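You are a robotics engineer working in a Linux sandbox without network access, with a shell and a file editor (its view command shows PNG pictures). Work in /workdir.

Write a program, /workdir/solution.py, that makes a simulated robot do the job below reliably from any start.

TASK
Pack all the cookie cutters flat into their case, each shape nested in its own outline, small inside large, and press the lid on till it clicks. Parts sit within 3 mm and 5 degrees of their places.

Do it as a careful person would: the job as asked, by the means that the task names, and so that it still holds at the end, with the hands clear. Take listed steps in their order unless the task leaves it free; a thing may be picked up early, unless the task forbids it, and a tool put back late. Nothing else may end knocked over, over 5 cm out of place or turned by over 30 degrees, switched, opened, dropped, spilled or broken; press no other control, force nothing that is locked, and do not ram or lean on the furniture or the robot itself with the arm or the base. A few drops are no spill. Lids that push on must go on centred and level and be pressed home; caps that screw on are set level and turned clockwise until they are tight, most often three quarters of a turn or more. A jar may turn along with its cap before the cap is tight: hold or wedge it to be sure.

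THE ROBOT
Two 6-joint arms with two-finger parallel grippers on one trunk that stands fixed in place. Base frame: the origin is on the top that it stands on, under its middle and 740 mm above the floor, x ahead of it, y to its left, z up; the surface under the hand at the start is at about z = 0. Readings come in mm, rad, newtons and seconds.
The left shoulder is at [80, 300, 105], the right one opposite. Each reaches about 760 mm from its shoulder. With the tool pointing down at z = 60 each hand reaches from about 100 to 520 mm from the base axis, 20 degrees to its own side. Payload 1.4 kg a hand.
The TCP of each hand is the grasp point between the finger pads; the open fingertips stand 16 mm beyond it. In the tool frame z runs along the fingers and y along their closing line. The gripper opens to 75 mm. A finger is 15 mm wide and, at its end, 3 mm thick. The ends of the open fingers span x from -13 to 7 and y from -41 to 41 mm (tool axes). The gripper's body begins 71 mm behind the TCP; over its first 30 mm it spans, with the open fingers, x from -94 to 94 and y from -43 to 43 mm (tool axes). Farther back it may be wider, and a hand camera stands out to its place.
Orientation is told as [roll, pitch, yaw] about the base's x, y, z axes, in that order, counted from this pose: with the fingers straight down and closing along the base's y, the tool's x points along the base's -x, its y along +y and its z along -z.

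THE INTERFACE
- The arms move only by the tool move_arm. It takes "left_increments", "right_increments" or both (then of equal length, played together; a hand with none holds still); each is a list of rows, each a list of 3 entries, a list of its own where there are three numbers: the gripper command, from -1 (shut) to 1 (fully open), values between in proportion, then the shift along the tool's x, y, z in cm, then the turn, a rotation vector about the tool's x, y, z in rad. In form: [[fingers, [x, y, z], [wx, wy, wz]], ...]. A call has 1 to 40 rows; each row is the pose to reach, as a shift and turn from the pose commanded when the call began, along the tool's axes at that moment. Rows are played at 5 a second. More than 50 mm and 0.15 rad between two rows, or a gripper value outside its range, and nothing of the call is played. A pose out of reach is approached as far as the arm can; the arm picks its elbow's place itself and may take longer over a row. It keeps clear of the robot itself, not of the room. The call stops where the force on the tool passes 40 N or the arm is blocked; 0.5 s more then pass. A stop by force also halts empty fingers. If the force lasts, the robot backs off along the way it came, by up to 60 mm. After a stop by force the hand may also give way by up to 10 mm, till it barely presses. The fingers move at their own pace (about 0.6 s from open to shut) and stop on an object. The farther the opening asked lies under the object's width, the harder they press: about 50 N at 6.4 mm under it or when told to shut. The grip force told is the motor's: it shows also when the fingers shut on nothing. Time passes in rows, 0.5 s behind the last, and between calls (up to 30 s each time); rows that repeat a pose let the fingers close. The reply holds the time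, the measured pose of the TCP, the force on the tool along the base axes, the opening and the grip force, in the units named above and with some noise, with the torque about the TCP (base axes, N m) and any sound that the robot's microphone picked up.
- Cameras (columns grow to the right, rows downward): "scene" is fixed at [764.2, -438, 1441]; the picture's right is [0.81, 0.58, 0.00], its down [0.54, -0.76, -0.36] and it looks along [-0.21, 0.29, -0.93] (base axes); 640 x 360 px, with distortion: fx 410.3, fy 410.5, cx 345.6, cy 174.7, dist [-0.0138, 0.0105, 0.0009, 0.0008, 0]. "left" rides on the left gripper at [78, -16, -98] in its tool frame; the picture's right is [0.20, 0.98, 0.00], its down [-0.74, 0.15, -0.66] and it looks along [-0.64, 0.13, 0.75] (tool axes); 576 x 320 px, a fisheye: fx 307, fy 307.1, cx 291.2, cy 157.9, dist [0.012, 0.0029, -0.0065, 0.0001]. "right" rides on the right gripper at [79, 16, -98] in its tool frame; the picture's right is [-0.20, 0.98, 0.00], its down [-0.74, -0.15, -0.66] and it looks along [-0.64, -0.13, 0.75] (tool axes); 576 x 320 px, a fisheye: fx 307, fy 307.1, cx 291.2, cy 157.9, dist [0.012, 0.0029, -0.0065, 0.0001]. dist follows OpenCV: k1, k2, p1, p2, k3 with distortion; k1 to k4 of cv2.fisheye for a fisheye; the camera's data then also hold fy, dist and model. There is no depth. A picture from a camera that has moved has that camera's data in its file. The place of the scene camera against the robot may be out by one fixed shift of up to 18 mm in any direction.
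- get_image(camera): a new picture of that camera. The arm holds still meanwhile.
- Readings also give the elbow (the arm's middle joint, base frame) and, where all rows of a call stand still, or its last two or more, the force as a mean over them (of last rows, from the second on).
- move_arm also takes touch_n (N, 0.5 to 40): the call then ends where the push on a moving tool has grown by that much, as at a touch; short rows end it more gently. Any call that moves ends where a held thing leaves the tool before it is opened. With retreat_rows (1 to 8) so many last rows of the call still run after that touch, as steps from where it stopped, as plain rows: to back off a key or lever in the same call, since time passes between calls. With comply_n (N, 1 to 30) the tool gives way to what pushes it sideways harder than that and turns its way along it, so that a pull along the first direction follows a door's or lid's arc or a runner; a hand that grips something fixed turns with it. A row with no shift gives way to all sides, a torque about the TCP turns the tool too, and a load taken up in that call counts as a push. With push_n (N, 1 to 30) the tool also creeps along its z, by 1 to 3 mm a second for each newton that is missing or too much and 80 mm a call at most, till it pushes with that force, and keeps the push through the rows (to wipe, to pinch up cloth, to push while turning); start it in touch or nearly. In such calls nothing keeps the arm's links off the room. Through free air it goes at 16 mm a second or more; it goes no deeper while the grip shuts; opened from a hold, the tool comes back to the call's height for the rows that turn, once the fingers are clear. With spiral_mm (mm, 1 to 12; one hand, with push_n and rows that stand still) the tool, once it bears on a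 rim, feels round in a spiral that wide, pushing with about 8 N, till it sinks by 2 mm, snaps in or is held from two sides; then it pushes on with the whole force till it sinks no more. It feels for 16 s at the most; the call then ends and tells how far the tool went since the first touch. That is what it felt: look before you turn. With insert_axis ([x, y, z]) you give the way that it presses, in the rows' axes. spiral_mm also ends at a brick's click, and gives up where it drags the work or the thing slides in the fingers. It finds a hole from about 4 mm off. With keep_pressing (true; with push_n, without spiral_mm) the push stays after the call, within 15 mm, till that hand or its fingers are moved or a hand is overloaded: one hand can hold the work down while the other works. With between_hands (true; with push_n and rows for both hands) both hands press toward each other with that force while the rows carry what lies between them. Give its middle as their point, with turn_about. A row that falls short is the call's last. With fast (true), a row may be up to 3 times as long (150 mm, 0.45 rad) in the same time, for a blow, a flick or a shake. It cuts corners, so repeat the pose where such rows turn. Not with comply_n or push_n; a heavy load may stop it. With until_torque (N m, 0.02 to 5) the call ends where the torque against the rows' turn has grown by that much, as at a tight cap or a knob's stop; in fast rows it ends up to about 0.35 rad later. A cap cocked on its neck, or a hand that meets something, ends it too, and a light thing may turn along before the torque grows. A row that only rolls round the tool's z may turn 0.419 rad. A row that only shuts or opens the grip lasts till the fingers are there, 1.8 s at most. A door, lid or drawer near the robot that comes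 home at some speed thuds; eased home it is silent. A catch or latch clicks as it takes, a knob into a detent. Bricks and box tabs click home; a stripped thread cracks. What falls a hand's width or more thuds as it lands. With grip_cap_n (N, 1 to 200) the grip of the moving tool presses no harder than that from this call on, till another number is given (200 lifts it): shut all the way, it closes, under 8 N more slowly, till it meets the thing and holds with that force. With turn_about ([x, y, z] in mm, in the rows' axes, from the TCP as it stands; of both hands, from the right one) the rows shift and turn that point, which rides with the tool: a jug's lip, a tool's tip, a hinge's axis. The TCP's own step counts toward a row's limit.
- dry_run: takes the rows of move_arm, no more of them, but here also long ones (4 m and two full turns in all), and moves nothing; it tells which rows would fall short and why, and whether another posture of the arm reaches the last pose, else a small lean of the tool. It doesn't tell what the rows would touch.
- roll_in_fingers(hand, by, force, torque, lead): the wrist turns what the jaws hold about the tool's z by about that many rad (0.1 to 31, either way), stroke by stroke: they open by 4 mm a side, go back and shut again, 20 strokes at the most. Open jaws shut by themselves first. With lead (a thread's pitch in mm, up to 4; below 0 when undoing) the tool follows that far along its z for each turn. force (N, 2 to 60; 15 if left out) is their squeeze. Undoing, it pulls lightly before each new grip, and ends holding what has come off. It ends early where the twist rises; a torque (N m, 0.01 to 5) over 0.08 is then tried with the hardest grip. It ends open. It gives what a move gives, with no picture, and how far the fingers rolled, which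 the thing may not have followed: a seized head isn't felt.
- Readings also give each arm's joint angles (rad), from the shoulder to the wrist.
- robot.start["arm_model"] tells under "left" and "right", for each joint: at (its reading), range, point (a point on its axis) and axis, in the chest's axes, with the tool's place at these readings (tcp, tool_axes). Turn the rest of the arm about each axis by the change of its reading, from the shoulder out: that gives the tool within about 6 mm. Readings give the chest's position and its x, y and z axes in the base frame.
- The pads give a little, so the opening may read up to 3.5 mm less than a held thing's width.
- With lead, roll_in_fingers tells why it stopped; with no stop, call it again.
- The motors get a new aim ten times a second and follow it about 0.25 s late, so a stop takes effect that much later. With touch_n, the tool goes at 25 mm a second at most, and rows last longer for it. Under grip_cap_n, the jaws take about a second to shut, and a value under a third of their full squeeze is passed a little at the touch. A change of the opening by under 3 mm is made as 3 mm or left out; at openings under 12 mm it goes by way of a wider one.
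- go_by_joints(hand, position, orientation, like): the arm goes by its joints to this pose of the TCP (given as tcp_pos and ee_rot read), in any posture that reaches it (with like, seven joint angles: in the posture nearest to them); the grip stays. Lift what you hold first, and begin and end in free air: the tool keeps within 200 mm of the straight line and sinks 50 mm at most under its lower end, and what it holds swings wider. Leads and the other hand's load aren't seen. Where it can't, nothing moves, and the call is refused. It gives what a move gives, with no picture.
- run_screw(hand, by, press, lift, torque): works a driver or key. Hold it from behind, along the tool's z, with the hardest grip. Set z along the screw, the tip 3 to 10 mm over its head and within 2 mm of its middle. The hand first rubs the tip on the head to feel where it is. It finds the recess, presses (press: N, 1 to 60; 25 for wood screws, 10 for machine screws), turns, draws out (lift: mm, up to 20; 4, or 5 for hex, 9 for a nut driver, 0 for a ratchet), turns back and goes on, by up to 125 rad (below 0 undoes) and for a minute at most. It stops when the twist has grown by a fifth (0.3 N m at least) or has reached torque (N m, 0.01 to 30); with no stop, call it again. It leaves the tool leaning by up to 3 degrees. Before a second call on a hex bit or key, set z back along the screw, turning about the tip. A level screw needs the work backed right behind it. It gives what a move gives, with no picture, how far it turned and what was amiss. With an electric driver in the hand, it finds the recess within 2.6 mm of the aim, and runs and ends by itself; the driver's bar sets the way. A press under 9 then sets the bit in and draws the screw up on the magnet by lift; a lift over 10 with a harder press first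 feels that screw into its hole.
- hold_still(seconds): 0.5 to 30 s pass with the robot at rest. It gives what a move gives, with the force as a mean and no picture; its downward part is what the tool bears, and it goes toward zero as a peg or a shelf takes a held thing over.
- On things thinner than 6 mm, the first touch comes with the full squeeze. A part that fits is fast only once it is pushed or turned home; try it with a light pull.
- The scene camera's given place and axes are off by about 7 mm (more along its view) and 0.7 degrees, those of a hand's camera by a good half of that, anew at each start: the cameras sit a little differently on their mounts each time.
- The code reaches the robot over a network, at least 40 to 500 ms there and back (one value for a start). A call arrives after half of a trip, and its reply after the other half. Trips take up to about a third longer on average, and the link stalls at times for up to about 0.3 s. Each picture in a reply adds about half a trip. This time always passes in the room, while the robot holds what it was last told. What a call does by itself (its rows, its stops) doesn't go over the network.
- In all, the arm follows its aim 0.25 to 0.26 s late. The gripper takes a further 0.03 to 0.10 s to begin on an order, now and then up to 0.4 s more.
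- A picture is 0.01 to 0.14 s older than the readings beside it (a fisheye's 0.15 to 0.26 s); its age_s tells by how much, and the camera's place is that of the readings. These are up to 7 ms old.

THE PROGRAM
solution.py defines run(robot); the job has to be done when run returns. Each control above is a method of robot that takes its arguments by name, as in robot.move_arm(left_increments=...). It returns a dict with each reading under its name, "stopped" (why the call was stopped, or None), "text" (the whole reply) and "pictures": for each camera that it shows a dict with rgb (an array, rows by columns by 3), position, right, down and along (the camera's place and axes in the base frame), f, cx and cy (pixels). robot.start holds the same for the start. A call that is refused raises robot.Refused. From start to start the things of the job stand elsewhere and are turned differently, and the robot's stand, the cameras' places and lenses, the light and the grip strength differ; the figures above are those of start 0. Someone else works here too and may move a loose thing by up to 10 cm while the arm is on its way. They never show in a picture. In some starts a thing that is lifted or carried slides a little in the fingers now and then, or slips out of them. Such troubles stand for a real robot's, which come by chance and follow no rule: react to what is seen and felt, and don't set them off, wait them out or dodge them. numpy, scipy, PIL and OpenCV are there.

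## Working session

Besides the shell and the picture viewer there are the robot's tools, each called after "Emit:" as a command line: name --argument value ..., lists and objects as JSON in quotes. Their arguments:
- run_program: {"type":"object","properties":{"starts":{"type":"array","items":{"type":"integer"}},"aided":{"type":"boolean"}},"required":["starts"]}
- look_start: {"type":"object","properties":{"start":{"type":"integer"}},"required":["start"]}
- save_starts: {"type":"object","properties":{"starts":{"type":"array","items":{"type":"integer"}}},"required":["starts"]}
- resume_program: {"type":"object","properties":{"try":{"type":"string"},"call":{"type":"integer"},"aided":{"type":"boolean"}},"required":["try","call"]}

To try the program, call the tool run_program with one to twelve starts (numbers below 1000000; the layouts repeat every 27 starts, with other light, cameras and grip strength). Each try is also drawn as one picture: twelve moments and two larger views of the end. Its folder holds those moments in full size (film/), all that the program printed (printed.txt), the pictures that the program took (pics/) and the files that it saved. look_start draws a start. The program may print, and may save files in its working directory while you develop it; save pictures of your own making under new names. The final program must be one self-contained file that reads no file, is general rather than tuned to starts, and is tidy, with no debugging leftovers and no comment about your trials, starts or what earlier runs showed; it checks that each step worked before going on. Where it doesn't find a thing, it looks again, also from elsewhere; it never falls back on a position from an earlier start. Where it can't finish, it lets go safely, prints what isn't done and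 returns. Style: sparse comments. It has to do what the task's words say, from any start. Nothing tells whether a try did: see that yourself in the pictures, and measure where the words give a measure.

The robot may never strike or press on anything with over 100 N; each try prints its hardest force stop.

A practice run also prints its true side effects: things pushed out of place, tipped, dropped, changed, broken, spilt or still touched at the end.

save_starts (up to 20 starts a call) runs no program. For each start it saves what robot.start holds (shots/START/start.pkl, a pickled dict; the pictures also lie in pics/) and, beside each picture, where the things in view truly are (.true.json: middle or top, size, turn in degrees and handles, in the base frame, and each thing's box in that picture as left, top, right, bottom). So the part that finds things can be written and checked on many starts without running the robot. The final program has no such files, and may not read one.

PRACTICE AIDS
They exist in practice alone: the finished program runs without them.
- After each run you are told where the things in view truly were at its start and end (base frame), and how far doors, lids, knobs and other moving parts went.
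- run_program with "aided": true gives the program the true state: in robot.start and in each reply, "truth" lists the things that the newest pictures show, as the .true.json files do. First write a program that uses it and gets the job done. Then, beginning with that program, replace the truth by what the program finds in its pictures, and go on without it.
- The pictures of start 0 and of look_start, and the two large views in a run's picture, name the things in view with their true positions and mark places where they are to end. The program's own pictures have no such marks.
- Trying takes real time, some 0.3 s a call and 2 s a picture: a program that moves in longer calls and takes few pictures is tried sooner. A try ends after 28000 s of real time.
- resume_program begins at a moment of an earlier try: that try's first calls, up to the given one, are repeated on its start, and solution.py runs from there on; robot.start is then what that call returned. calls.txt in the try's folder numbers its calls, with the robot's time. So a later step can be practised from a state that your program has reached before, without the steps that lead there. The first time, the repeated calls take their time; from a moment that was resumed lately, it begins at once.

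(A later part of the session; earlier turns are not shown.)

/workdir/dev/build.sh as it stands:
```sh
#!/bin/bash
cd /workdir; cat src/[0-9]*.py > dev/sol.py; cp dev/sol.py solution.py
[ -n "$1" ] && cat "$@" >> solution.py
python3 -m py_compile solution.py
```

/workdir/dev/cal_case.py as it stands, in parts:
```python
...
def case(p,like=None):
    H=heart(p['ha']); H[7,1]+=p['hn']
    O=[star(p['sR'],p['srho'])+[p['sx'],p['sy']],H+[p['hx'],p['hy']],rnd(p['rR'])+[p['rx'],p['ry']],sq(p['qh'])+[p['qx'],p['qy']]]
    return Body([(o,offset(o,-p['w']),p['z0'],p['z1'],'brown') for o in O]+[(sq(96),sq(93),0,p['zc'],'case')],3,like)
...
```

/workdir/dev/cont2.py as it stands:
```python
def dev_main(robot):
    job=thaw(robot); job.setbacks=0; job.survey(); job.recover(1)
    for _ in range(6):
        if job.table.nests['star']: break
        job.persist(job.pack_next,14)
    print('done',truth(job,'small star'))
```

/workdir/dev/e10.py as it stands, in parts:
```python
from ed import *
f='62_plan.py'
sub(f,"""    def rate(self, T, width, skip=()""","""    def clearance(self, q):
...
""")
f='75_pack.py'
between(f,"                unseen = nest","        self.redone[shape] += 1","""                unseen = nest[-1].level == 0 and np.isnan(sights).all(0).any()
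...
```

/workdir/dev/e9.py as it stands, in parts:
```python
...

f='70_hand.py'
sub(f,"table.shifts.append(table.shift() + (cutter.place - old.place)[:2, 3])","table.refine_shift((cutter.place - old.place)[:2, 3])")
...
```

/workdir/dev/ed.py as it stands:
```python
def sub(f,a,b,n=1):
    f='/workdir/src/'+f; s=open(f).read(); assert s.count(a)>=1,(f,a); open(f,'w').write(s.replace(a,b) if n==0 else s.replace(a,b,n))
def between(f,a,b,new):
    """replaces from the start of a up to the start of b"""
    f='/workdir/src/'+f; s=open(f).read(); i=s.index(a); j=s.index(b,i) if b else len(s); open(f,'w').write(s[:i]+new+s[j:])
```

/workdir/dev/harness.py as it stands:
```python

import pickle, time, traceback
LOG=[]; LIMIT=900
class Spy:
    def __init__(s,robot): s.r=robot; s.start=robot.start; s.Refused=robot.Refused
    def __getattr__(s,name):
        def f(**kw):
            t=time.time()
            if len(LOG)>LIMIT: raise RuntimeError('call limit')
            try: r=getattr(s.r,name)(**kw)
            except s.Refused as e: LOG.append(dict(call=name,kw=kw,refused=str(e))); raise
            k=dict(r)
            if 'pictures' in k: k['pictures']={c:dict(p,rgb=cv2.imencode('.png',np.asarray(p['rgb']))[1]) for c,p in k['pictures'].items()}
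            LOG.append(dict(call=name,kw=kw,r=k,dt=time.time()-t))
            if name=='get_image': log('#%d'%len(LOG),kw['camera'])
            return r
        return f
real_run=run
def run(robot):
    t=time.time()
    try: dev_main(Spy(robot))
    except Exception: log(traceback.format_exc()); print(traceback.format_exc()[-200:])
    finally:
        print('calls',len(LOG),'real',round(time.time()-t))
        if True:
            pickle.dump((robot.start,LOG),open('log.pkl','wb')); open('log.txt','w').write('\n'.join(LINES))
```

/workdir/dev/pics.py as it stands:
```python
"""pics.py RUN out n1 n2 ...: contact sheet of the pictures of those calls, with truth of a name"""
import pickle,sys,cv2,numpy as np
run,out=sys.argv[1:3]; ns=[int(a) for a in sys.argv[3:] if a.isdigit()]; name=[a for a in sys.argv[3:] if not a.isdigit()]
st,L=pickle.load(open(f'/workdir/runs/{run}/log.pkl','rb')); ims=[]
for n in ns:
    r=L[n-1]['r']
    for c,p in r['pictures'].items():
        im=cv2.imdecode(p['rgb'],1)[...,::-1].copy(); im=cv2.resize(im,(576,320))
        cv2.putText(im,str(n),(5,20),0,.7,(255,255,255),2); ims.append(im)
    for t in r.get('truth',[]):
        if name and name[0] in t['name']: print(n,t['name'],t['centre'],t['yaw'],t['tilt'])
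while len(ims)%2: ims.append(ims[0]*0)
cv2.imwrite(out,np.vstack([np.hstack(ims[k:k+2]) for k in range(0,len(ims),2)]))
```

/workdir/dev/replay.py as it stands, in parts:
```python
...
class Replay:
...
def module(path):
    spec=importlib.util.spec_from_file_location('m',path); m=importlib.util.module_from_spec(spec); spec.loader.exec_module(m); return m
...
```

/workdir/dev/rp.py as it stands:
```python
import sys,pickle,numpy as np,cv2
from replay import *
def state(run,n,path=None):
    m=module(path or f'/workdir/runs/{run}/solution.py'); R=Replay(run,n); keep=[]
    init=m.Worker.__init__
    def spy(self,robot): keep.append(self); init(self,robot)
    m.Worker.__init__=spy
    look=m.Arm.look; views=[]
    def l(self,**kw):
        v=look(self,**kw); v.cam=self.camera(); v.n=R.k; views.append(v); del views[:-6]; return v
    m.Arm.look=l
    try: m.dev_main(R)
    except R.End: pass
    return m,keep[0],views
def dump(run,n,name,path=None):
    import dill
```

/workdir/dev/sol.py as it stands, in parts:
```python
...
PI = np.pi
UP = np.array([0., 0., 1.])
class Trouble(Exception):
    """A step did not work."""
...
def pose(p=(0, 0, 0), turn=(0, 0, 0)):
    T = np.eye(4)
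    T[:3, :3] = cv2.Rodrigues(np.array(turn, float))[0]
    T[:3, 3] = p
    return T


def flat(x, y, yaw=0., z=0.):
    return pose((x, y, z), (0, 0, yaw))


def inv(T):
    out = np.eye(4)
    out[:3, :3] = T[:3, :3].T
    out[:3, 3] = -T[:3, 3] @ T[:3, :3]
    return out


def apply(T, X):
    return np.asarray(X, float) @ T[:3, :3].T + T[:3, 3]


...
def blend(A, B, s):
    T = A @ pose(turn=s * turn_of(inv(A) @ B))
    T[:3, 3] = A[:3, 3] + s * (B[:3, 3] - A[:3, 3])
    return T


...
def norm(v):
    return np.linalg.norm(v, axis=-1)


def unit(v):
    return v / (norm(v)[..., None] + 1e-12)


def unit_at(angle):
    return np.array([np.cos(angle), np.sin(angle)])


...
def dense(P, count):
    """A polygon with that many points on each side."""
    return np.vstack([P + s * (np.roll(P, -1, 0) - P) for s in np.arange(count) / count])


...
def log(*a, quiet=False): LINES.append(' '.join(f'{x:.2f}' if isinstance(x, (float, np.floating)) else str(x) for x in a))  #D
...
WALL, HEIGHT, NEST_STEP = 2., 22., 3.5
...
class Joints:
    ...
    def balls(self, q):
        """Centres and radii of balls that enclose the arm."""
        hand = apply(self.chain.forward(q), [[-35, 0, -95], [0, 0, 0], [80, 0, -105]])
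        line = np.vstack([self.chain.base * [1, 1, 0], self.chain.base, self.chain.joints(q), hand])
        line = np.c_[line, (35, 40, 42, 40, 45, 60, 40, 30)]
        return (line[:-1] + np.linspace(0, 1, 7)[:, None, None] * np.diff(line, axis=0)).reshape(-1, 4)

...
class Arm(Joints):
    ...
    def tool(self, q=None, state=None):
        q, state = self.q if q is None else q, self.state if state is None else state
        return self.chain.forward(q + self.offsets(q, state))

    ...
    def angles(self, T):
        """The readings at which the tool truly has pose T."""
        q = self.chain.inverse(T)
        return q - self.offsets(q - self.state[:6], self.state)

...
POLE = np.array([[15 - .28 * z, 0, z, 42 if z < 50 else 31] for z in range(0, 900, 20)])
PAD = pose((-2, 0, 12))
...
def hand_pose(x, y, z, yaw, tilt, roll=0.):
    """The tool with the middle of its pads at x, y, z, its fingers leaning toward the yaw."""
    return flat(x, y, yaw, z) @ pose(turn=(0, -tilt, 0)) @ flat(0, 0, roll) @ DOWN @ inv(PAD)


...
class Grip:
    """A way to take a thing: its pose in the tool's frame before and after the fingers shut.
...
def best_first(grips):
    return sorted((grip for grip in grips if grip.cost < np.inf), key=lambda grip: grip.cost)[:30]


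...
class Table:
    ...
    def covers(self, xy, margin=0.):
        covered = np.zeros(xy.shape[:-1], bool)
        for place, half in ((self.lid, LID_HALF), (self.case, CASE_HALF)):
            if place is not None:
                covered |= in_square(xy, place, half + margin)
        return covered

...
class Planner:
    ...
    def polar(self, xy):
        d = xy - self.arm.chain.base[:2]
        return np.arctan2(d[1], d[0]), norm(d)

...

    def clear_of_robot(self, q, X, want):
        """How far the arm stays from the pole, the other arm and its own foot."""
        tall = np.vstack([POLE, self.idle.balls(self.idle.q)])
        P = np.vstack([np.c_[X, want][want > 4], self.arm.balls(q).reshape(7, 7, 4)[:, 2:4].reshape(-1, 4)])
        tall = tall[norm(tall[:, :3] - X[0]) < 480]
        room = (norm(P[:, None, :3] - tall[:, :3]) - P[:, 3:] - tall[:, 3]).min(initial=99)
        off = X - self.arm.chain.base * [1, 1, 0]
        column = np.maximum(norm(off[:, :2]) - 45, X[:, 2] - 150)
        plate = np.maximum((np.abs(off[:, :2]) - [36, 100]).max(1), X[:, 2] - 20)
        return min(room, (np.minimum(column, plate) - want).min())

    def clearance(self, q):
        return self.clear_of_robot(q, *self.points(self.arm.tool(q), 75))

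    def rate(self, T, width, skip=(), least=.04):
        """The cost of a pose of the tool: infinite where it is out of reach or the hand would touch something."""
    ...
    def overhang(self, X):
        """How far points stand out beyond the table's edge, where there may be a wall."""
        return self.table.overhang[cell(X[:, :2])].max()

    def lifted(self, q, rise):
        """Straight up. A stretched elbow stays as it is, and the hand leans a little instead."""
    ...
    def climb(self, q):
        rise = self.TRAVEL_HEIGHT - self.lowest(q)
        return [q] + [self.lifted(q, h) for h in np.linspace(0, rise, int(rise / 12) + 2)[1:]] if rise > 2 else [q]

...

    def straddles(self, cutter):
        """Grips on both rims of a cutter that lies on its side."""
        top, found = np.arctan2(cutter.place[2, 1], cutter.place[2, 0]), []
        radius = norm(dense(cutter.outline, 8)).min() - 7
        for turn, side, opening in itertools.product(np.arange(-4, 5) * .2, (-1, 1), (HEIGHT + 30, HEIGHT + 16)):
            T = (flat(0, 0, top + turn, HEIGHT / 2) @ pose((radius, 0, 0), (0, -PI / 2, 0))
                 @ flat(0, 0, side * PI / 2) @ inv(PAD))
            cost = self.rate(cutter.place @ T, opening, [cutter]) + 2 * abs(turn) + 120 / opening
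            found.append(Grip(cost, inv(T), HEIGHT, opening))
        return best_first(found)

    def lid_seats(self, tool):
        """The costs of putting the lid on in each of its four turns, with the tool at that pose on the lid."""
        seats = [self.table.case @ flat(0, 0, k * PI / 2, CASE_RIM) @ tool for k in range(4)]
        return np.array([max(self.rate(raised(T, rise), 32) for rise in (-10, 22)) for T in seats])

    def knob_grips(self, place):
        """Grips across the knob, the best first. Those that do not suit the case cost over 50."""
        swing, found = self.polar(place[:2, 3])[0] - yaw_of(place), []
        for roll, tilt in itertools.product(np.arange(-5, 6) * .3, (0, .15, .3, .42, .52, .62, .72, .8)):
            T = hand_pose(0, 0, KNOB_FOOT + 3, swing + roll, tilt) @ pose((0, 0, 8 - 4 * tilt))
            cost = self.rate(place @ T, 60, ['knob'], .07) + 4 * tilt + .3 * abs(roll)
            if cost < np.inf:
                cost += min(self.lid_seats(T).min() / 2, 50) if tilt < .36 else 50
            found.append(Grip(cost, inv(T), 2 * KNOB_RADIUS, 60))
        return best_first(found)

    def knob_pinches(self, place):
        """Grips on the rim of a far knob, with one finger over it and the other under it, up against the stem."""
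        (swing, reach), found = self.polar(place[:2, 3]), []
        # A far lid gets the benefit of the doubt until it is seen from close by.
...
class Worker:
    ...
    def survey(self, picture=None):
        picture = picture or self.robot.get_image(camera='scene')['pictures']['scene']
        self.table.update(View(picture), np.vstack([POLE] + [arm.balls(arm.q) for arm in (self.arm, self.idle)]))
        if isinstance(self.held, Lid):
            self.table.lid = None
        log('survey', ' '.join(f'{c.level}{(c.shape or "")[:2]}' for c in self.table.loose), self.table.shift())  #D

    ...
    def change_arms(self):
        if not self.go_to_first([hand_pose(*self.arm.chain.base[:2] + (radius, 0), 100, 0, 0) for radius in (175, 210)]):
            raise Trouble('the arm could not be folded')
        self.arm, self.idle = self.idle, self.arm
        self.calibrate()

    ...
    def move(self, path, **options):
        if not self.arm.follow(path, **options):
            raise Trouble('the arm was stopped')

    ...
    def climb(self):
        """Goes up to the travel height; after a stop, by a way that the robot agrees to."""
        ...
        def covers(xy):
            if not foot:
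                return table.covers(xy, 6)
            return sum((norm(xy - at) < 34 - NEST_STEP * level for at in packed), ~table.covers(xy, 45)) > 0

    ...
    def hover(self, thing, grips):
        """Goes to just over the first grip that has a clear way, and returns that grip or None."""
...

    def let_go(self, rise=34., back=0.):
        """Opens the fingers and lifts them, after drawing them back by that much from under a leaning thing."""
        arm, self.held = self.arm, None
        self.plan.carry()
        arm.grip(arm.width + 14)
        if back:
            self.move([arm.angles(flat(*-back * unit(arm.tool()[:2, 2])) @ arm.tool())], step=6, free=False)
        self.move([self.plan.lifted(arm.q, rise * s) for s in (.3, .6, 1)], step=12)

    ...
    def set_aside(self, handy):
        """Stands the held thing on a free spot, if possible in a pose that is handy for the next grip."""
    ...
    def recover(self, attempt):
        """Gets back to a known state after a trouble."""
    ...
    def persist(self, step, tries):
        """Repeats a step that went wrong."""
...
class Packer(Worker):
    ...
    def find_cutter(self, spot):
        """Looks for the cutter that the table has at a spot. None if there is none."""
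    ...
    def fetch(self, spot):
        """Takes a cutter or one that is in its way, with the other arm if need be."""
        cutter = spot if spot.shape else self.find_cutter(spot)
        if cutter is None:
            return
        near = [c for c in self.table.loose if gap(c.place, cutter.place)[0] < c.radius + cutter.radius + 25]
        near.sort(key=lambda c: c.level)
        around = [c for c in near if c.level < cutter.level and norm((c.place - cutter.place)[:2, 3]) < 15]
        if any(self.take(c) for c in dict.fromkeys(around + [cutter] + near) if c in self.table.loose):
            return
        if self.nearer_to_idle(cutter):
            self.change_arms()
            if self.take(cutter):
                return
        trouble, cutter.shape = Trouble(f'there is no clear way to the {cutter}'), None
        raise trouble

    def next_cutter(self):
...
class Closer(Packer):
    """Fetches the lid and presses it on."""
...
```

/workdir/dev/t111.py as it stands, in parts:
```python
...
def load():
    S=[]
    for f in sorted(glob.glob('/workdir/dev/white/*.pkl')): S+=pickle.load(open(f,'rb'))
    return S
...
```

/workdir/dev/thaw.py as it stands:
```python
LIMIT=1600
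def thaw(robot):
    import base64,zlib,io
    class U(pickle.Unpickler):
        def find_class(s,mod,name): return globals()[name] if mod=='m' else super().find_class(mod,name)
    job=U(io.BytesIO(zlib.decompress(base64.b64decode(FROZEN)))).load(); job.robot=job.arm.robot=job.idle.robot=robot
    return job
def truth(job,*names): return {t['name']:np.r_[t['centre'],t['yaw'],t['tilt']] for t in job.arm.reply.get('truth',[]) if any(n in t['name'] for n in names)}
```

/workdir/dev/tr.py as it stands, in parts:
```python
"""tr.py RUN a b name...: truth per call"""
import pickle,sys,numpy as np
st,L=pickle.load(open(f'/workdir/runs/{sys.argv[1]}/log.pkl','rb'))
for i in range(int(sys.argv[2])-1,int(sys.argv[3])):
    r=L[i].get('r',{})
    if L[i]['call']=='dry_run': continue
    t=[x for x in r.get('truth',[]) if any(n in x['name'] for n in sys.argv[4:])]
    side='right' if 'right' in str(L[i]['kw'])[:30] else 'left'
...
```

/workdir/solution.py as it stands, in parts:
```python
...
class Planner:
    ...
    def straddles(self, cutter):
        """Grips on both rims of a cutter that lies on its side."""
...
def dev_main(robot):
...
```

Emit:
resume_program --try "047_start223" --call 126 --aided true

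```text
start 223: the program ran to its end; ended at 1734 s after 874 calls; force stops 0; side effects: none; picture: runs/049_start223/film.png
truly, at the start (base frame, mm): large star cutter middle [124.0, 43.0, 11.0], turned 100.0 degrees; medium star cutter middle [274.0, -283.0, 11.0], turned -117.0 degrees; small star cutter middle [112.0, -86.0, 11.0], turned -4.0 degrees; large heart cutter middle [520.0, -437.0, 11.0], turned -51.0 degrees; medium heart cutter middle [471.0, -11.0, 11.0], turned 13.0 degrees; small heart cutter middle [646.0, -621.0, 11.0], turned -39.0 degrees; large round cutter middle [709.0, -494.0, 11.0], turned -123.0 degrees; medium round cutter middle [214.0, -118.0, 11.0], turned -51.0 degrees; small round cutter middle [658.0, -323.0, 11.0], turned -21.0 degrees; tiny round cutter middle [252.0, -35.0, 11.0], turned -150.0 degrees; large square cutter middle [453.0, -648.0, 11.0], turned 103.0 degrees; medium square cutter middle [370.0, -46.0, 11.0], turned -72.0 degrees; small square cutter middle [181.0, -244.0, 11.0], turned 94.0 degrees; cutter case lid middle [779.0, -188.0, 21.0], turned -32.0 degrees
truly, at the end (base frame, mm): large star cutter middle [232.0, 39.0, 11.0], turned 73.0 degrees; medium star cutter middle [274.0, -283.0, 11.0], turned -117.0 degrees; small star cutter middle [63.0, -33.0, 18.0], turned 103.0 degrees; large heart cutter middle [520.0, -437.0, 11.0], turned -51.0 degrees; medium heart cutter middle [471.0, -11.0, 11.0], turned 13.0 degrees; small heart cutter middle [646.0, -621.0, 11.0], turned -39.0 degrees; large round cutter middle [709.0, -494.0, 11.0], turned -123.0 degrees; medium round cutter middle [214.0, -118.0, 11.0], turned -51.0 degrees; small round cutter middle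 [658.0, -323.0, 11.0], turned -21.0 degrees; tiny round cutter middle [375.0, -198.0, 19.0], turned 161.0 degrees; large square cutter middle [453.0, -648.0, 11.0], turned 103.0 degrees; medium square cutter middle [370.0, -46.0, 11.0], turned -72.0 degrees; small square cutter middle [181.0, -244.0, 11.0], turned 94.0 degrees; cutter case lid middle [779.0, -188.0, 21.0], turned -32.0 degrees; cookie cutter case middle [438.0, -198.0, 18.0], turned -45.0 degrees
The small star cutter has slipped out of the fingers.
Trying again: there is no clear way to the small heart cutter.
Trying again: there is no clear way to the small star cutter.
Trying again: there is no clear way to the small star cutter.
Trying again: there is no clear way to the small star cutter.
Trying again: there is no clear way to the small star cutter.
Trying again: there is no clear way to the small blue cutter.
Trying again: there is no clear way to the small blue cutter.
Trying again: there is no clear way to the small heart cutter.
Trying again: there is no clear way to the small square cutter.
Trying again: there is no clear way to the small square cutter.
Trying again: there is no clear way to the small square cutter.
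Trying again: there is no clear way to the small square cutter.
Trying again: there is no clear way to the small star cutter.
Trying again: there is no clear way to the small star cutter.
Trying again: there is no clear way to the small star cutter.
Trying again: there is no clear way to the small star cutter.
Trying again: there is no clear way to the small star cutter.
Trying again: the small square cutter is not where it was.
Trying again: there is no clear way to the small star cutter.
Trying again: there is no clear way to the small star cutter.
Trying again: there is no clear way to the small star cutter.
Trying again: there is no clear way to the small star cutter.
Trying again: there is no clear way to the small star cutter.
Trying again: there is no clear way to the small star cutter.
Trying again: there is no clear way to the small heart cutter.
b.persist(job.pack_next,14)
    ~~~~~~~~~~~^^^^^^^^^^^^^^^^^^
  File "solution.py", line 2002, in persist
    raise Trouble(trouble)
<run_path>.Trouble: there is no clear way to the small star cutter

calls 874 real 1434
```

```bash
cd /workdir; grep -E '^(TROUBLE|pick|take|aside|spot|put down|PHANTOM|STOP|dry)' runs/049_start223/log.txt | cut -c1-190 | head -40; grep -c '^dry' runs/049_start223/log.txt; grep -E '^#.*(right|left)' runs/049_start223/log.txt | head -20 | tr '\n' ' '
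```

```text
spot 2 [ 87.  -51.2] 0.00 heart 1.00 37
dry right hand would fall short: row 7, 8, 9, 10, 11, 12, 13 (row 7: the arm would meet the robot's body; short by 5.0 mm and 0.087 rad; no clear posture reaches the last pose from here)
dry right hand would fall short: row 7, 8, 9, 10, 11, 12, 13 (row 7: the arm would meet the robot's body; short by 5.0 mm and 0.087 rad; no clear posture reaches the last pose from here)
dry right hand would fall short: row 11, 12, 13, 14 (row 11: the arm would meet the robot's body; short by 15.0 mm and 0.017 rad; no clear posture reaches the last pose from here)
dry right hand would fall short: row 11, 12, 13, 14 (row 11: the arm would meet the robot's body; short by 15.0 mm and 0.017 rad; no clear posture reaches the last pose from here)
spot 0 [123.  39.] 0.00 star 0.97 169
pick large star cutter [126.9  41.8   0.2] cost 0.89 q [1339.   503.9 1562.8 1074.3   -3.   213.3] tilt 0.00 69.37
take large star cutter 53.37 53.70 [ 0.1 -0.7 -0.1]
aside [233.4  38.1] 1 0.00 0.00
put down [ 0.5 -0.9 -0.7 -1.7 -1.4 -1.6]
dry right hand would fall short: row 18, 19, 20, 21 (row 18: the arm would meet the robot's body; short by 14.0 mm and 0.0 rad; no clear posture reaches the last pose from here)
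dry right hand would fall short: row 18, 19, 20, 21 (row 18: the arm would meet the robot's body; short by 14.0 mm and 0.0 rad; no clear posture reaches the last pose from here)
dry right hand would fall short: row 19, 20, 21, 22 (row 19: the arm would meet the robot's body; short by 12.0 mm and 0.0 rad; no clear posture reaches the last pose from here)
dry right hand would fall short: row 19, 20, 21, 22 (row 19: the arm would meet the robot's body; short by 12.0 mm and 0.0 rad; no clear posture reaches the last pose from here)
TROUBLE there is no clear way to the small heart cutter 
spot 2 [ 72.8 -25.2] 0.00 star 0.72 61
spot 2 [ 72.8 -25.2] 0.00 star 0.97 31
dry right hand would fall short: row 13, 14, 15, 16 (row 13: the arm would meet the robot's body; short by 11.0 mm and 0.0 rad; no clear posture reaches the last pose from here; it does with
dry right hand would fall short: row 13, 14, 15, 16 (row 13: the arm would meet the robot's body; short by 11.0 mm and 0.0 rad; no clear posture reaches the last pose from here; it does with
dry right hand would fall short: row 7, 8, 9 (row 7: the arm would meet the robot's body; short by 25.0 mm and 0.0 rad; no clear posture reaches the last pose from here)
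TROUBLE there is no clear way to the small star cutter 
spot 2 [ 74.7 -31.2] 0.00 star 1.00 32
dry right hand would fall short: row 13, 14, 15, 16 (row 13: the arm would meet the robot's body; short by 11.0 mm and 0.0 rad; no clear posture reaches the last pose from here; it does with
dry right hand would fall short: row 13, 14, 15, 16 (row 13: the arm would meet the robot's body; short by 11.0 mm and 0.0 rad; no clear posture reaches the last pose from here; it does with
dry right hand would fall short: row 7, 8, 9 (row 7: the arm would meet the robot's body; short by 26.0 mm and 0.0 rad; no clear posture reaches the last pose from here)
TROUBLE there is no clear way to the small star cutter 
spot 2 [ 74.8 -31.4] 0.00 star 0.95 52
dry right hand would fall short: row 6, 7, 8, 9, 10, 11, 12 (row 6: the arm would meet the robot's body; short by 6.0 mm and 0.14 rad; no clear posture reaches the last pose from here; it do
dry right hand would fall short: row 6, 7, 8, 9, 10, 11, 12 (row 6: the arm would meet the robot's body; short by 6.0 mm and 0.14 rad; no clear posture reaches the last pose from here; it do
TROUBLE there is no clear way to the small star cutter 
spot 2 [ 57. -33.] 0.00 star 1.00 32
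dry right hand would fall short: row 13, 14, 15, 16 (row 13: the arm would meet the robot's body; short by 12.0 mm and 0.017 rad; no clear posture reaches the last pose from here; it does wi
dry right hand would fall short: row 13, 14, 15, 16 (row 13: the arm would meet the robot's body; short by 12.0 mm and 0.017 rad; no clear posture reaches the last pose from here; it does wi
dry right hand would fall short: row 7, 8, 9 (row 7: the arm would meet the robot's body; short by 26.0 mm and 0.0 rad; no clear posture reaches the last pose from here)
TROUBLE there is no clear way to the small star cutter 
spot 2 [ 9. 54.] 0.00 None 0 0
spot 2 [ 9. 54.] 0.00 star 0.22 11
spot 2 [ 9. 54.] 0.00 square 0.83 60
spot 2 [-29.9  45.5] 0.00 None 0 0
spot 2 [-29.9  45.5] 0.00 None 0 0
114
#8 right #16 right #20 right #22 right #25 right #29 right #43 right #47 right #55 right #66 right #77 right #88 right #93 right #97 right #104 left #108 left #113 left #126 left #131 left #135 left 
```

```bash
cd /workdir/dev; python3 pics.py 049_start223 o.png 8 43 47 55 66 77 "small star"; cat > t115.py <<'EOF'
from rp import *
np.set_printoptions(precision=2,suppress=True,linewidth=200)
m=module('/workdir/runs/049_start223/solution.py'); R=Replay('049_start223',67); keep=[]
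th=m.thaw
def t2(r): j=th(r); keep.append(j); return j
m.thaw=t2
try: m.dev_main(R)
except R.End: pass
job=keep[0]; plan=job.plan
c=[c for c in job.table.loose if c.shape and c.on_side][0]; print(c.place, job.arm.state[:9]*1000)
G=plan.straddles(c); print(len(G),[round(g.cost,1) for g in G])
for a in (job.arm,job.idle): a.robot=None; a.reply={k:v for k,v in a.reply.items() if k!='pictures'}
job.robot=None; sys.modules['m']=m; pickle.dump(job,open('job223.pkl','wb'))
EOF
python3 t115.py
```

```text
8 small star cutter [63.0, -33.0, 18.0] 103.0 90
43 small star cutter [63.0, -33.0, 18.0] 103.0 90
47 small star cutter [63.0, -33.0, 18.0] 103.0 90
55 small star cutter [63.0, -33.0, 18.0] 103.0 90
66 small star cutter [63.0, -33.0, 18.0] 103.0 90
77 small star cutter [63.0, -33.0, 18.0] 103.0 90
The small star cutter has slipped out of the fingers.
Trying again: there is no clear way to the small heart cutter.
Trying again: there is no clear way to the small star cutter.
Trying again: there is no clear way to the small star cutter.
[[  0.1  -0.2  -1.   76.1]
 [ -0.4   0.9  -0.2 -32.7]
 [  0.9   0.4  -0.   16.1]
 [  0.    0.    0.    1. ]] [ -2.4  -7.7  36.2 -27.9   5.    9.5   6.7 -28.5  32.6]
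2 [np.float64(8.1), np.float64(9.0)]
```

View /workdir/dev/o.png

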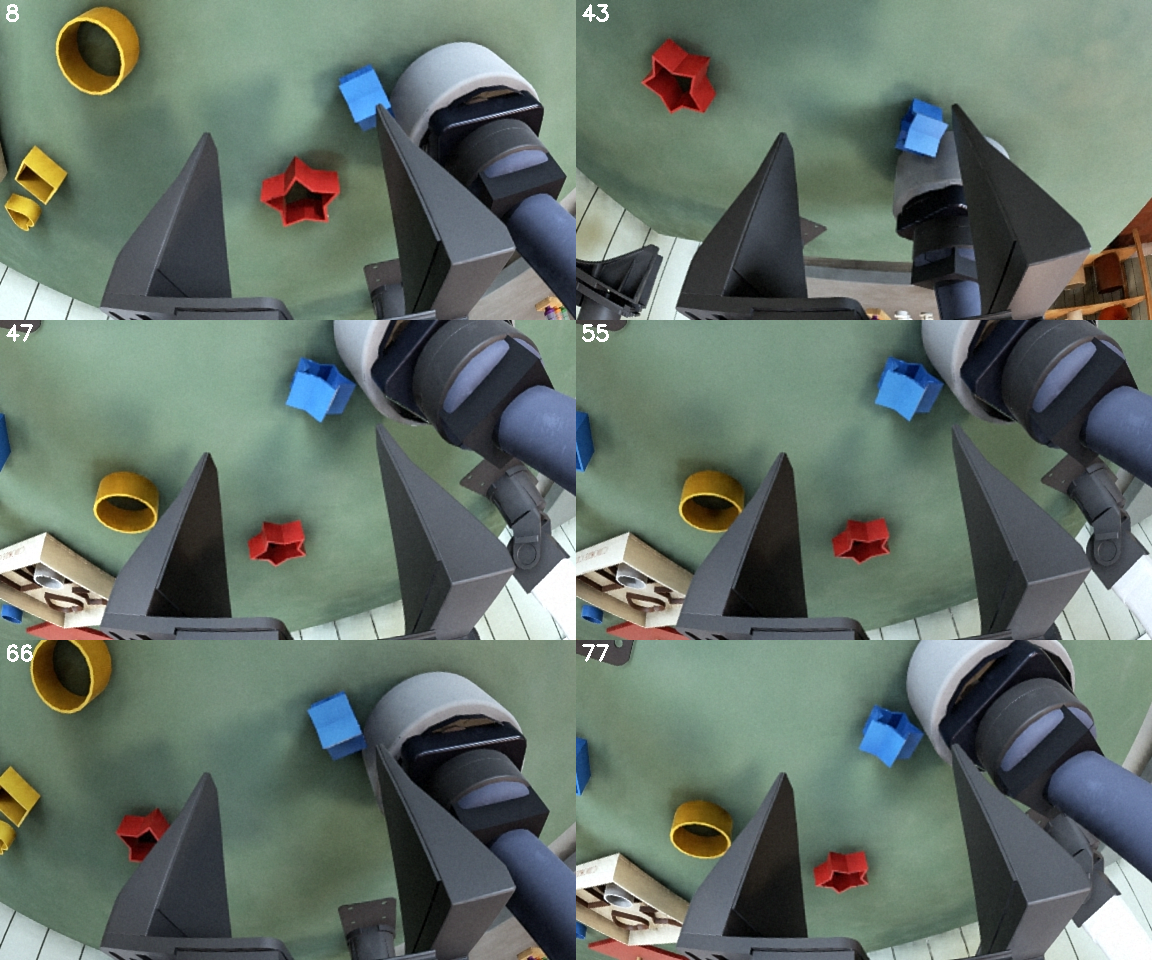

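```bash
cd /workdir/dev && PYTHONPATH=. python3 - <<'EOF'
from ed import *
between('62_plan.py','    def straddles(self, cutter):','    def lid_seats','''    def straddles(self, cutter):
        """Grips on both rims of a cutter that lies on its side."""
        top, found = np.arctan2(cutter.place[2, 1], cutter.place[2, 0]), []
        radius = norm(dense(cutter.outline, 8)).min() - 7
        for turn, side, lean, room in itertools.product(np.arange(-4, 5) * .25, (-1, 1), (0, .3, -.3), (30, 18)):
            T, shut = (flat(0, 0, top + turn, HEIGHT / 2) @ pose((radius, 0, 0), (0, angle - PI / 2, 0))
                       @ flat(0, 0, side * PI / 2) @ inv(PAD) for angle in (lean, 0))
            cost = self.rate(cutter.place @ T, HEIGHT + room, [cutter]) + 2 * abs(turn) + 8 * abs(lean) + 40 / room
            found.append(Grip(cost, inv(T), HEIGHT, HEIGHT + room, inv(shut)))
        return best_first(found)

    def shoves(self, cutter):
        """Pushes toward a freer spot, told like grips: the cutter's old place as the tool has it before and after."""
        at, found = apply(cutter.place, HEIGHT / 2 * UP)[:2], []
        for heading in np.arange(16) * PI / 8:
            way = unit_at(heading)
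            lane = np.c_[at + np.outer(np.linspace(0, 60, 5), way), np.zeros(5)]
            room = np.minimum(self.table.room(lane, [cutter, 'table']), self.robot_room(lane)) - cutter.radius
            if room[1:].min() < min(room[0], 5) or room[-1] < 15 or self.overhang(lane + 60 * np.r_[way, 0]) > 0:
                continue
            for yaw, tilt, flip in itertools.product(np.arange(8) * PI / 4, (.1, .4, .7), (0, PI)):
                T = hand_pose(*at - (cutter.radius + 12) * way, 12, yaw, tilt, heading - yaw + flip)
                end = flat(*72 * way) @ T
                cost = self.rate(T, 20) + 2 * tilt + 200 / room[-1] + self.polar(lane[-1, :2])[1] / 200
                if cost < np.inf:
                    cost += self.rate(end, 20, [cutter])
                    found.append(Grip(cost, inv(T) @ cutter.place, 0, 20, inv(end) @ cutter.place))
        return best_first(found)

''')
between('62_plan.py','    def clear_of_robot(self, q, X, want):','    def clearance','''    def foot_room(self, X):
        """How far points stay from the working arm's foot."""
        off = X - self.arm.chain.base * [1, 1, 0]
        column = np.maximum(norm(off[:, :2]) - 45, X[:, 2] - 150)
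        return np.minimum(column, np.maximum((np.abs(off[:, :2]) - [36, 100]).max(1), X[:, 2] - 20))

    def tall_room(self, X):
        """How far points stay from the pole and the other arm."""
        tall = np.vstack([POLE, self.idle.balls(self.idle.q)])
        tall = tall[norm(tall[:, :3] - X[0]) < 480]
        return (norm(X[:, None] - tall[:, :3]) - tall[:, 3]).min(1, initial=200)

    def clear_of_robot(self, q, X, want):
        """How far the arm, with these points of its hand, stays from the rest of the robot."""
        P = np.vstack([np.c_[X, want][want > 4], self.arm.balls(q).reshape(7, 7, 4)[:, 2:4].reshape(-1, 4)])
        return min((self.tall_room(P[:, :3]) - P[:, 3]).min(), (self.foot_room(X) - want).min())

''')
sub('62_plan.py','room = np.minimum(self.table.room(lane, [cutter, \'table\']), self.robot_room(lane)) - cutter.radius','room = np.min([self.table.room(lane, [cutter, \'table\']), self.foot_room(lane), self.tall_room(lane)], 0) - cutter.radius')
sub('70_hand.py','''    def let_go(self, rise=34., back=0.):
''','''    def shove(self, cutter):
        """Pushes a cutter that no grip gets at to a freer spot. False if there is no way to."""
        arm, push = self.arm, self.hover(cutter, self.plan.shoves(cutter))
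        if push is None:
            return False
        start, end = cutter.place @ inv(push.open), cutter.place @ inv(push.shut)
        self.move([self.plan.lifted(arm.angles(start), rise) for rise in (20, 10, 0)], step=12, free=False)
        cutter.place, cutter.shape = end @ push.open, None
        self.move([arm.angles(blend(start, end, s)) for s in (.25, .5, .75, 1)], step=8, free=False)
        log('shoved', start[:3, 3], arm.tool()[:3, 3])  #D
        self.climb()
        return True

    def let_go(self, rise=34., back=0.):
''')
sub('75_pack.py','''                return
        trouble, cutter.shape = Trouble(f'there is no clear way to the {cutter}'), None
''','''                return
        if self.setbacks and not self.table.covers(cutter.place[:2, 3]) and self.shove(cutter):
            return
        trouble, cutter.shape = Trouble(f'there is no clear way to the {cutter}'), None
''')
EOF
cd ..; dev/build.sh; cd dev; cat > t116.py <<'EOF'
import sys,pickle,time,numpy as np
from replay import module
m=module('/workdir/dev/sol.py'); sys.modules['m']=m
job=pickle.load(open('job223.pkl','rb')); plan=job.plan
c=[c for c in job.table.loose if c.shape and c.on_side][0]
t=time.time(); G=plan.straddles(c); print(len(G),[round(float(g.cost),1) for g in G],time.time()-t)
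t=time.time(); G=plan.shoves(c); print(len(G),time.time()-t)
for g in G[:12]:
    A,B=c.place@m.inv(g.open),c.place@m.inv(g.shut); print(round(g.cost,1),A[:3,3],B[:3,3],A[:3,2],round(plan.clearance(job.arm.angles(A)),1))
EOF
python3 t116.py; sed -n '/def fetch/,/def next_cutter/p' ../src/75_pack.py
```

```text
8 [6.1, 6.7, 7.3, 7.7, 9.0, 9.9, 10.9, 11.7] 0.0546724796295166
4 0.2879068851470947
13.3 [ 34.5 -52.4  22.8] [101.1 -24.9  22.8] [ 0.   0.4 -0.9] -12.7
13.3 [ 41.8 -63.2  22.5] [ 92.7 -12.3  22.5] [ 0.   0.4 -0.9] -3.9
14.9 [ 38.2 -51.   23.4] [104.8 -23.4  23.4] [ 0.   0.4 -0.9] -12.6
17.3 [ 38.6 -61.8  22.3] [ 89.5 -10.9  22.3] [ 0.3  0.3 -0.9] -20.3
    def fetch(self, spot):
        """Takes a cutter or one that is in its way, with the other arm if need be."""
        cutter = spot if spot.shape else self.find_cutter(spot)
        if cutter is None:
            return
        near = [c for c in self.table.loose if gap(c.place, cutter.place)[0] < c.radius + cutter.radius + 25]
        near.sort(key=lambda c: c.level)
        around = [c for c in near if c.level < cutter.level and norm((c.place - cutter.place)[:2, 3]) < 15]
        if any(self.take(c) for c in dict.fromkeys(around + [cutter] + near) if c in self.table.loose):
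            return
        if self.nearer_to_idle(cutter):
            self.change_arms()
            if self.take(cutter):
                return
        if self.setbacks and not self.table.covers(cutter.place[:2, 3]) and self.shove(cutter):
            return
        trouble, cutter.shape = Trouble(f'there is no clear way to the {cutter}'), None
        raise trouble

    def next_cutter(self):
```

```bash
cd /workdir; sed -i 's/job.persist(job.pack_next,14)/job.persist(job.pack_next,6)/; s/range(6)/range(5)/' dev/cont2.py; dev/build.sh dev/harness.py dev/frozen/047_start223_126.py dev/thaw.py dev/cont2.py
```

```text
(no output)
```

Emit:
resume_program --try "047_start223" --call 126 --aided true

```text
start 223: the program ran to its end; ended at 315 s after 52 calls; force stops 0; side effects: none; picture: runs/050_start223/film.png
truly, at the start (base frame, mm): large star cutter middle [124.0, 43.0, 11.0], turned 100.0 degrees; medium star cutter middle [274.0, -283.0, 11.0], turned -117.0 degrees; small star cutter middle [112.0, -86.0, 11.0], turned -4.0 degrees; large heart cutter middle [520.0, -437.0, 11.0], turned -51.0 degrees; medium heart cutter middle [471.0, -11.0, 11.0], turned 13.0 degrees; small heart cutter middle [646.0, -621.0, 11.0], turned -39.0 degrees; large round cutter middle [709.0, -494.0, 11.0], turned -123.0 degrees; medium round cutter middle [214.0, -118.0, 11.0], turned -51.0 degrees; small round cutter middle [658.0, -323.0, 11.0], turned -21.0 degrees; tiny round cutter middle [252.0, -35.0, 11.0], turned -150.0 degrees; large square cutter middle [453.0, -648.0, 11.0], turned 103.0 degrees; medium square cutter middle [370.0, -46.0, 11.0], turned -72.0 degrees; small square cutter middle [181.0, -244.0, 11.0], turned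 94.0 degrees; cutter case lid middle [779.0, -188.0, 21.0], turned -32.0 degrees
truly, at the end (base frame, mm): large star cutter middle [124.0, 43.0, 11.0], turned 100.0 degrees; medium star cutter middle [274.0, -283.0, 11.0], turned -117.0 degrees; small star cutter middle [440.0, -135.0, 19.0], turned 63.0 degrees; large heart cutter middle [520.0, -437.0, 11.0], turned -51.0 degrees; medium heart cutter middle [471.0, -11.0, 11.0], turned 13.0 degrees; small heart cutter middle [646.0, -621.0, 11.0], turned -39.0 degrees; large round cutter middle [709.0, -494.0, 11.0], turned -123.0 degrees; medium round cutter middle [214.0, -118.0, 11.0], turned -51.0 degrees; small round cutter middle [658.0, -323.0, 11.0], turned -21.0 degrees; tiny round cutter middle [375.0, -198.0, 19.0], turned 161.0 degrees; large square cutter middle [453.0, -648.0, 11.0], turned 103.0 degrees; medium square cutter middle [370.0, -46.0, 11.0], turned -72.0 degrees; small square cutter middle [181.0, -244.0, 11.0], turned 94.0 degrees; cutter case lid middle [779.0, -188.0, 21.0], turned -32.0 degrees; cookie cutter case middle [438.0, -198.0, 18.0], turned -45.0 degrees
Trying again: the small star cutter is not where it was.
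done {'small star cutter': array([ 440., -135.,   19.,   63.,  180.])}
calls 52 real 101
```

```bash
cd /workdir; cat runs/050_start223/printed.txt; grep -E '^(TROUBLE|pick|take|aside|spot|put down|PHANTOM|STOP|dry|shoved|held|again)' runs/050_start223/log.txt | cut -c1-150 | head -40; cd dev; python3 tr.py 050_start223 1 30 "small star" | cut -c1-150
```

```text
Trying again: the small star cutter is not where it was.
done {'small star cutter': array([ 440., -135.,   19.,   63.,  180.])}
calls 52 real 101
held 0.82 76 [ -0.4   0.7  -1.4  32.6 -32.5  14.4]
aside [233.4  38.1] 1 0.40 7.20
held 0.95 89 [-0.  -0.3 -0.3 -3.2  0.7  2.6]
put down [  1.4   0.4   1.3  -3.8 -16.    7.8]
pick small star cutter [232.6  37.1   0. ] cost 0.90 q [1089.2  640.  1364.9 1141.    -1.1   24.4] tilt 0.00 49.53
again 0.27 26 [  -1.1   -1.2    3.8  -19.9  -19.9 -118.8]
again 0.30 30 [ -8.4   6.9   4.4  27.8  51.3 111.1]
TROUBLE the small star cutter is not where it was 
spot 2 [232.6  37.1] 0.00 star 0.96 93
pick small star cutter [239.9  42.1   0.1] cost 0.90 q [ 1196.7   522.1  1540.7  1078.7     3.3 -1460.2] tilt 0.00 49.53
again 0.94 93 [-0.1  0.1  0.   0.5 -1.   7. ]
again 0.89 87 [-0.4 -0.6 -0.1 -1.8 -2.   2.3]
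take small star cutter 33.53 33.80 [0.2 0.2 1.1]
held 0.84 82 [  0.2   0.6  -0.6  12.7  -1.9 -28.2]
held 0.91 89 [-0.1  0.2 -0.4 -2.   3.3  3.2]
held 0.90 88 [ 0.  -0.3  0.4  1.3 -1.5  1.9]
1 get_     smst[94, -56, 66]t90
2 move [99.4, -63.5, 82.6] [0.2, -0.3, -2.5] 34.3  smst[94, -55, 66]t90
3 get_     smst[94, -55, 66]t90
4 go_b [100.0, -63.2, 82.5] [0.0, -0.5, 0.8] 34.3  smst[94, -55, 66]t90
5 get_     smst[94, -55, 66]t90
7 move [228.5, 38.6, 81.4] [-3.6, -1.6, 0.6] 34.3  smst[222, 40, 64]t154
8 move [238.8, 40.8, 66.7] [-0.1, 0.7, 1.2] 34.3  smst[231, 42, 50]t156
9 go_b [238.4, 40.9, 66.9] [0.3, -0.2, -0.7] 34.3  smst[231, 42, 50]t156
10 get_     smst[231, 42, 50]t156
11 move [239.8, 40.9, 34.7] [0.9, -0.7, 4.0] 34.3  smst[232, 42, 19]t156
12 move [239.8, 41.7, 35.5] [0.0, -0.4, -0.1] 48.5  smst[239, 43, 11]t180
13 move [238.2, 40.7, 68.2] [0.7, -0.1, -2.8] 48.5  smst[239, 43, 11]t180
14 get_     smst[239, 43, 11]t180
16 move [230.7, 35.1, 59.8] [1.5, 0.2, 1.9] 48.5  smst[239, 43, 11]t180
17 move [231.5, 36.8, 59.0] [0.4, -0.1, 1.7] 48.5  smst[239, 43, 11]t180
18 go_b [231.6, 36.5, 59.2] [0.5, 0.0, 0.1] 48.5  smst[239, 43, 11]t180
19 get_     smst[239, 43, 11]t180
20 move [232.2, 35.8, 70.1] [-0.5, -0.8, -2.2] 48.5  smst[239, 43, 11]t180
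21 get_     smst[239, 43, 11]t180
23 move [251.1, 39.8, 83.3] [1.6, -0.4, -2.5] 75.0  smst[239, 43, 11]t180
24 go_b [251.5, 40.0, 82.8] [0.6, -0.5, -0.1] 75.0  smst[239, 43, 11]t180
25 get_     smst[239, 43, 11]t180
27 move [242.1, 48.6, 62.3] [0.7, 0.8, 0.9] 49.5  smst[239, 43, 11]t180
28 go_b [242.4, 48.3, 62.4] [0.6, -0.2, 0.5] 49.5  smst[239, 43, 11]t180
29 get_     smst[239, 43, 11]t180
30 move [243.6, 47.1, 32.4] [-1.3, 0.0, 1.3] 49.5  smst[239, 43, 11]t180
```

```bash
cd /workdir; cat > dev/m7.py <<'EOF'
LIMIT=700
def truth_of(name):
    for e in LOG[::-1]:
        for t in e.get('r',{}).get('truth',[]):
            if t['name']==name: return t['centre'],t['tilt']
def dev_main(robot):
    """parks cutters against the pole's foot or the case wall by pushing, then fetches them"""
    job=Closer(robot); job.persist(job.prepare,3); table=job.table; res=[]; plan=job.plan
    for trial in range(3):
        try:
            job.survey()
            goal=np.array([15.,0]) if trial!=1 else table.case[:2,3]
            spot=min([s for s in table.loose if s.place[1,3]<40 and s.place[0,3]>60],key=lambda c:norm(c.place[:2,3]-goal))
            c=job.find_cutter(spot)
            if c is None: continue
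            name=str(c); at=c.place[:2,3]; way=unit(goal-at); h=np.arctan2(way[1],way[0])
            if trial!=1: length=norm(goal-at)-40-c.radius*.85+12
            else: length=next(d for d in range(300) if table.covers(at+d*way,c.radius*.8))+10
            def shoves(cutter):
                found=[]
                for yaw,tilt,flip in itertools.product(np.arange(8)*PI/4,(.1,.4,.7),(0,PI)):
                    T=hand_pose(*at-(c.radius+12)*way,12,yaw,tilt,h-yaw+flip); end=flat(*length*way)@T
                    found.append(Grip(plan.rate(T,20)+plan.rate(end,20,[c]),inv(T)@c.place,0,20,inv(end)@c.place))
                return best_first(found)
            plan.shoves=shoves
            try: ok=job.shove(c)
            except Trouble: ok=True; job.recover(1)
            finally: del plan.shoves
            if not ok: res.append('no setup'); continue
            job.survey(); before=truth_of(name); log('DRILL',name,before); count=[0]; lev=c.level
            if trial==2:
                c=job.find_cutter(c); job.shove(c); job.survey(); res.append(f'forced {before[0]} -> {truth_of(name)}'); continue
            def step():
                count[0]+=1
                if job.held is None:
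                    s=min([x for x in table.loose if x.level==lev],key=lambda x:norm(x.place[:2,3]-truth_of(name)[0][:2]))
                    job.fetch(s)
                if job.held is None: return False
                done=str(job.held)==name
                job.set_aside(lambda p:True); job.climb(); job.survey()
                if job.arm is not job.main: job.change_arms()
                return done
            for _ in range(4):
                if job.persist(step,5): break
            plan=job.plan
            res.append(f"{name[:2]}{name.split()[1][:2]} {before[0]} n{count[0]} {truth_of(name)}")
        except Trouble as e:
            res.append(f'trouble {e}'); job.recover(1); plan=job.plan
    print('; '.join(res))
EOF
dev/build.sh dev/harness.py dev/m7.py
```

```text
(no output)
```

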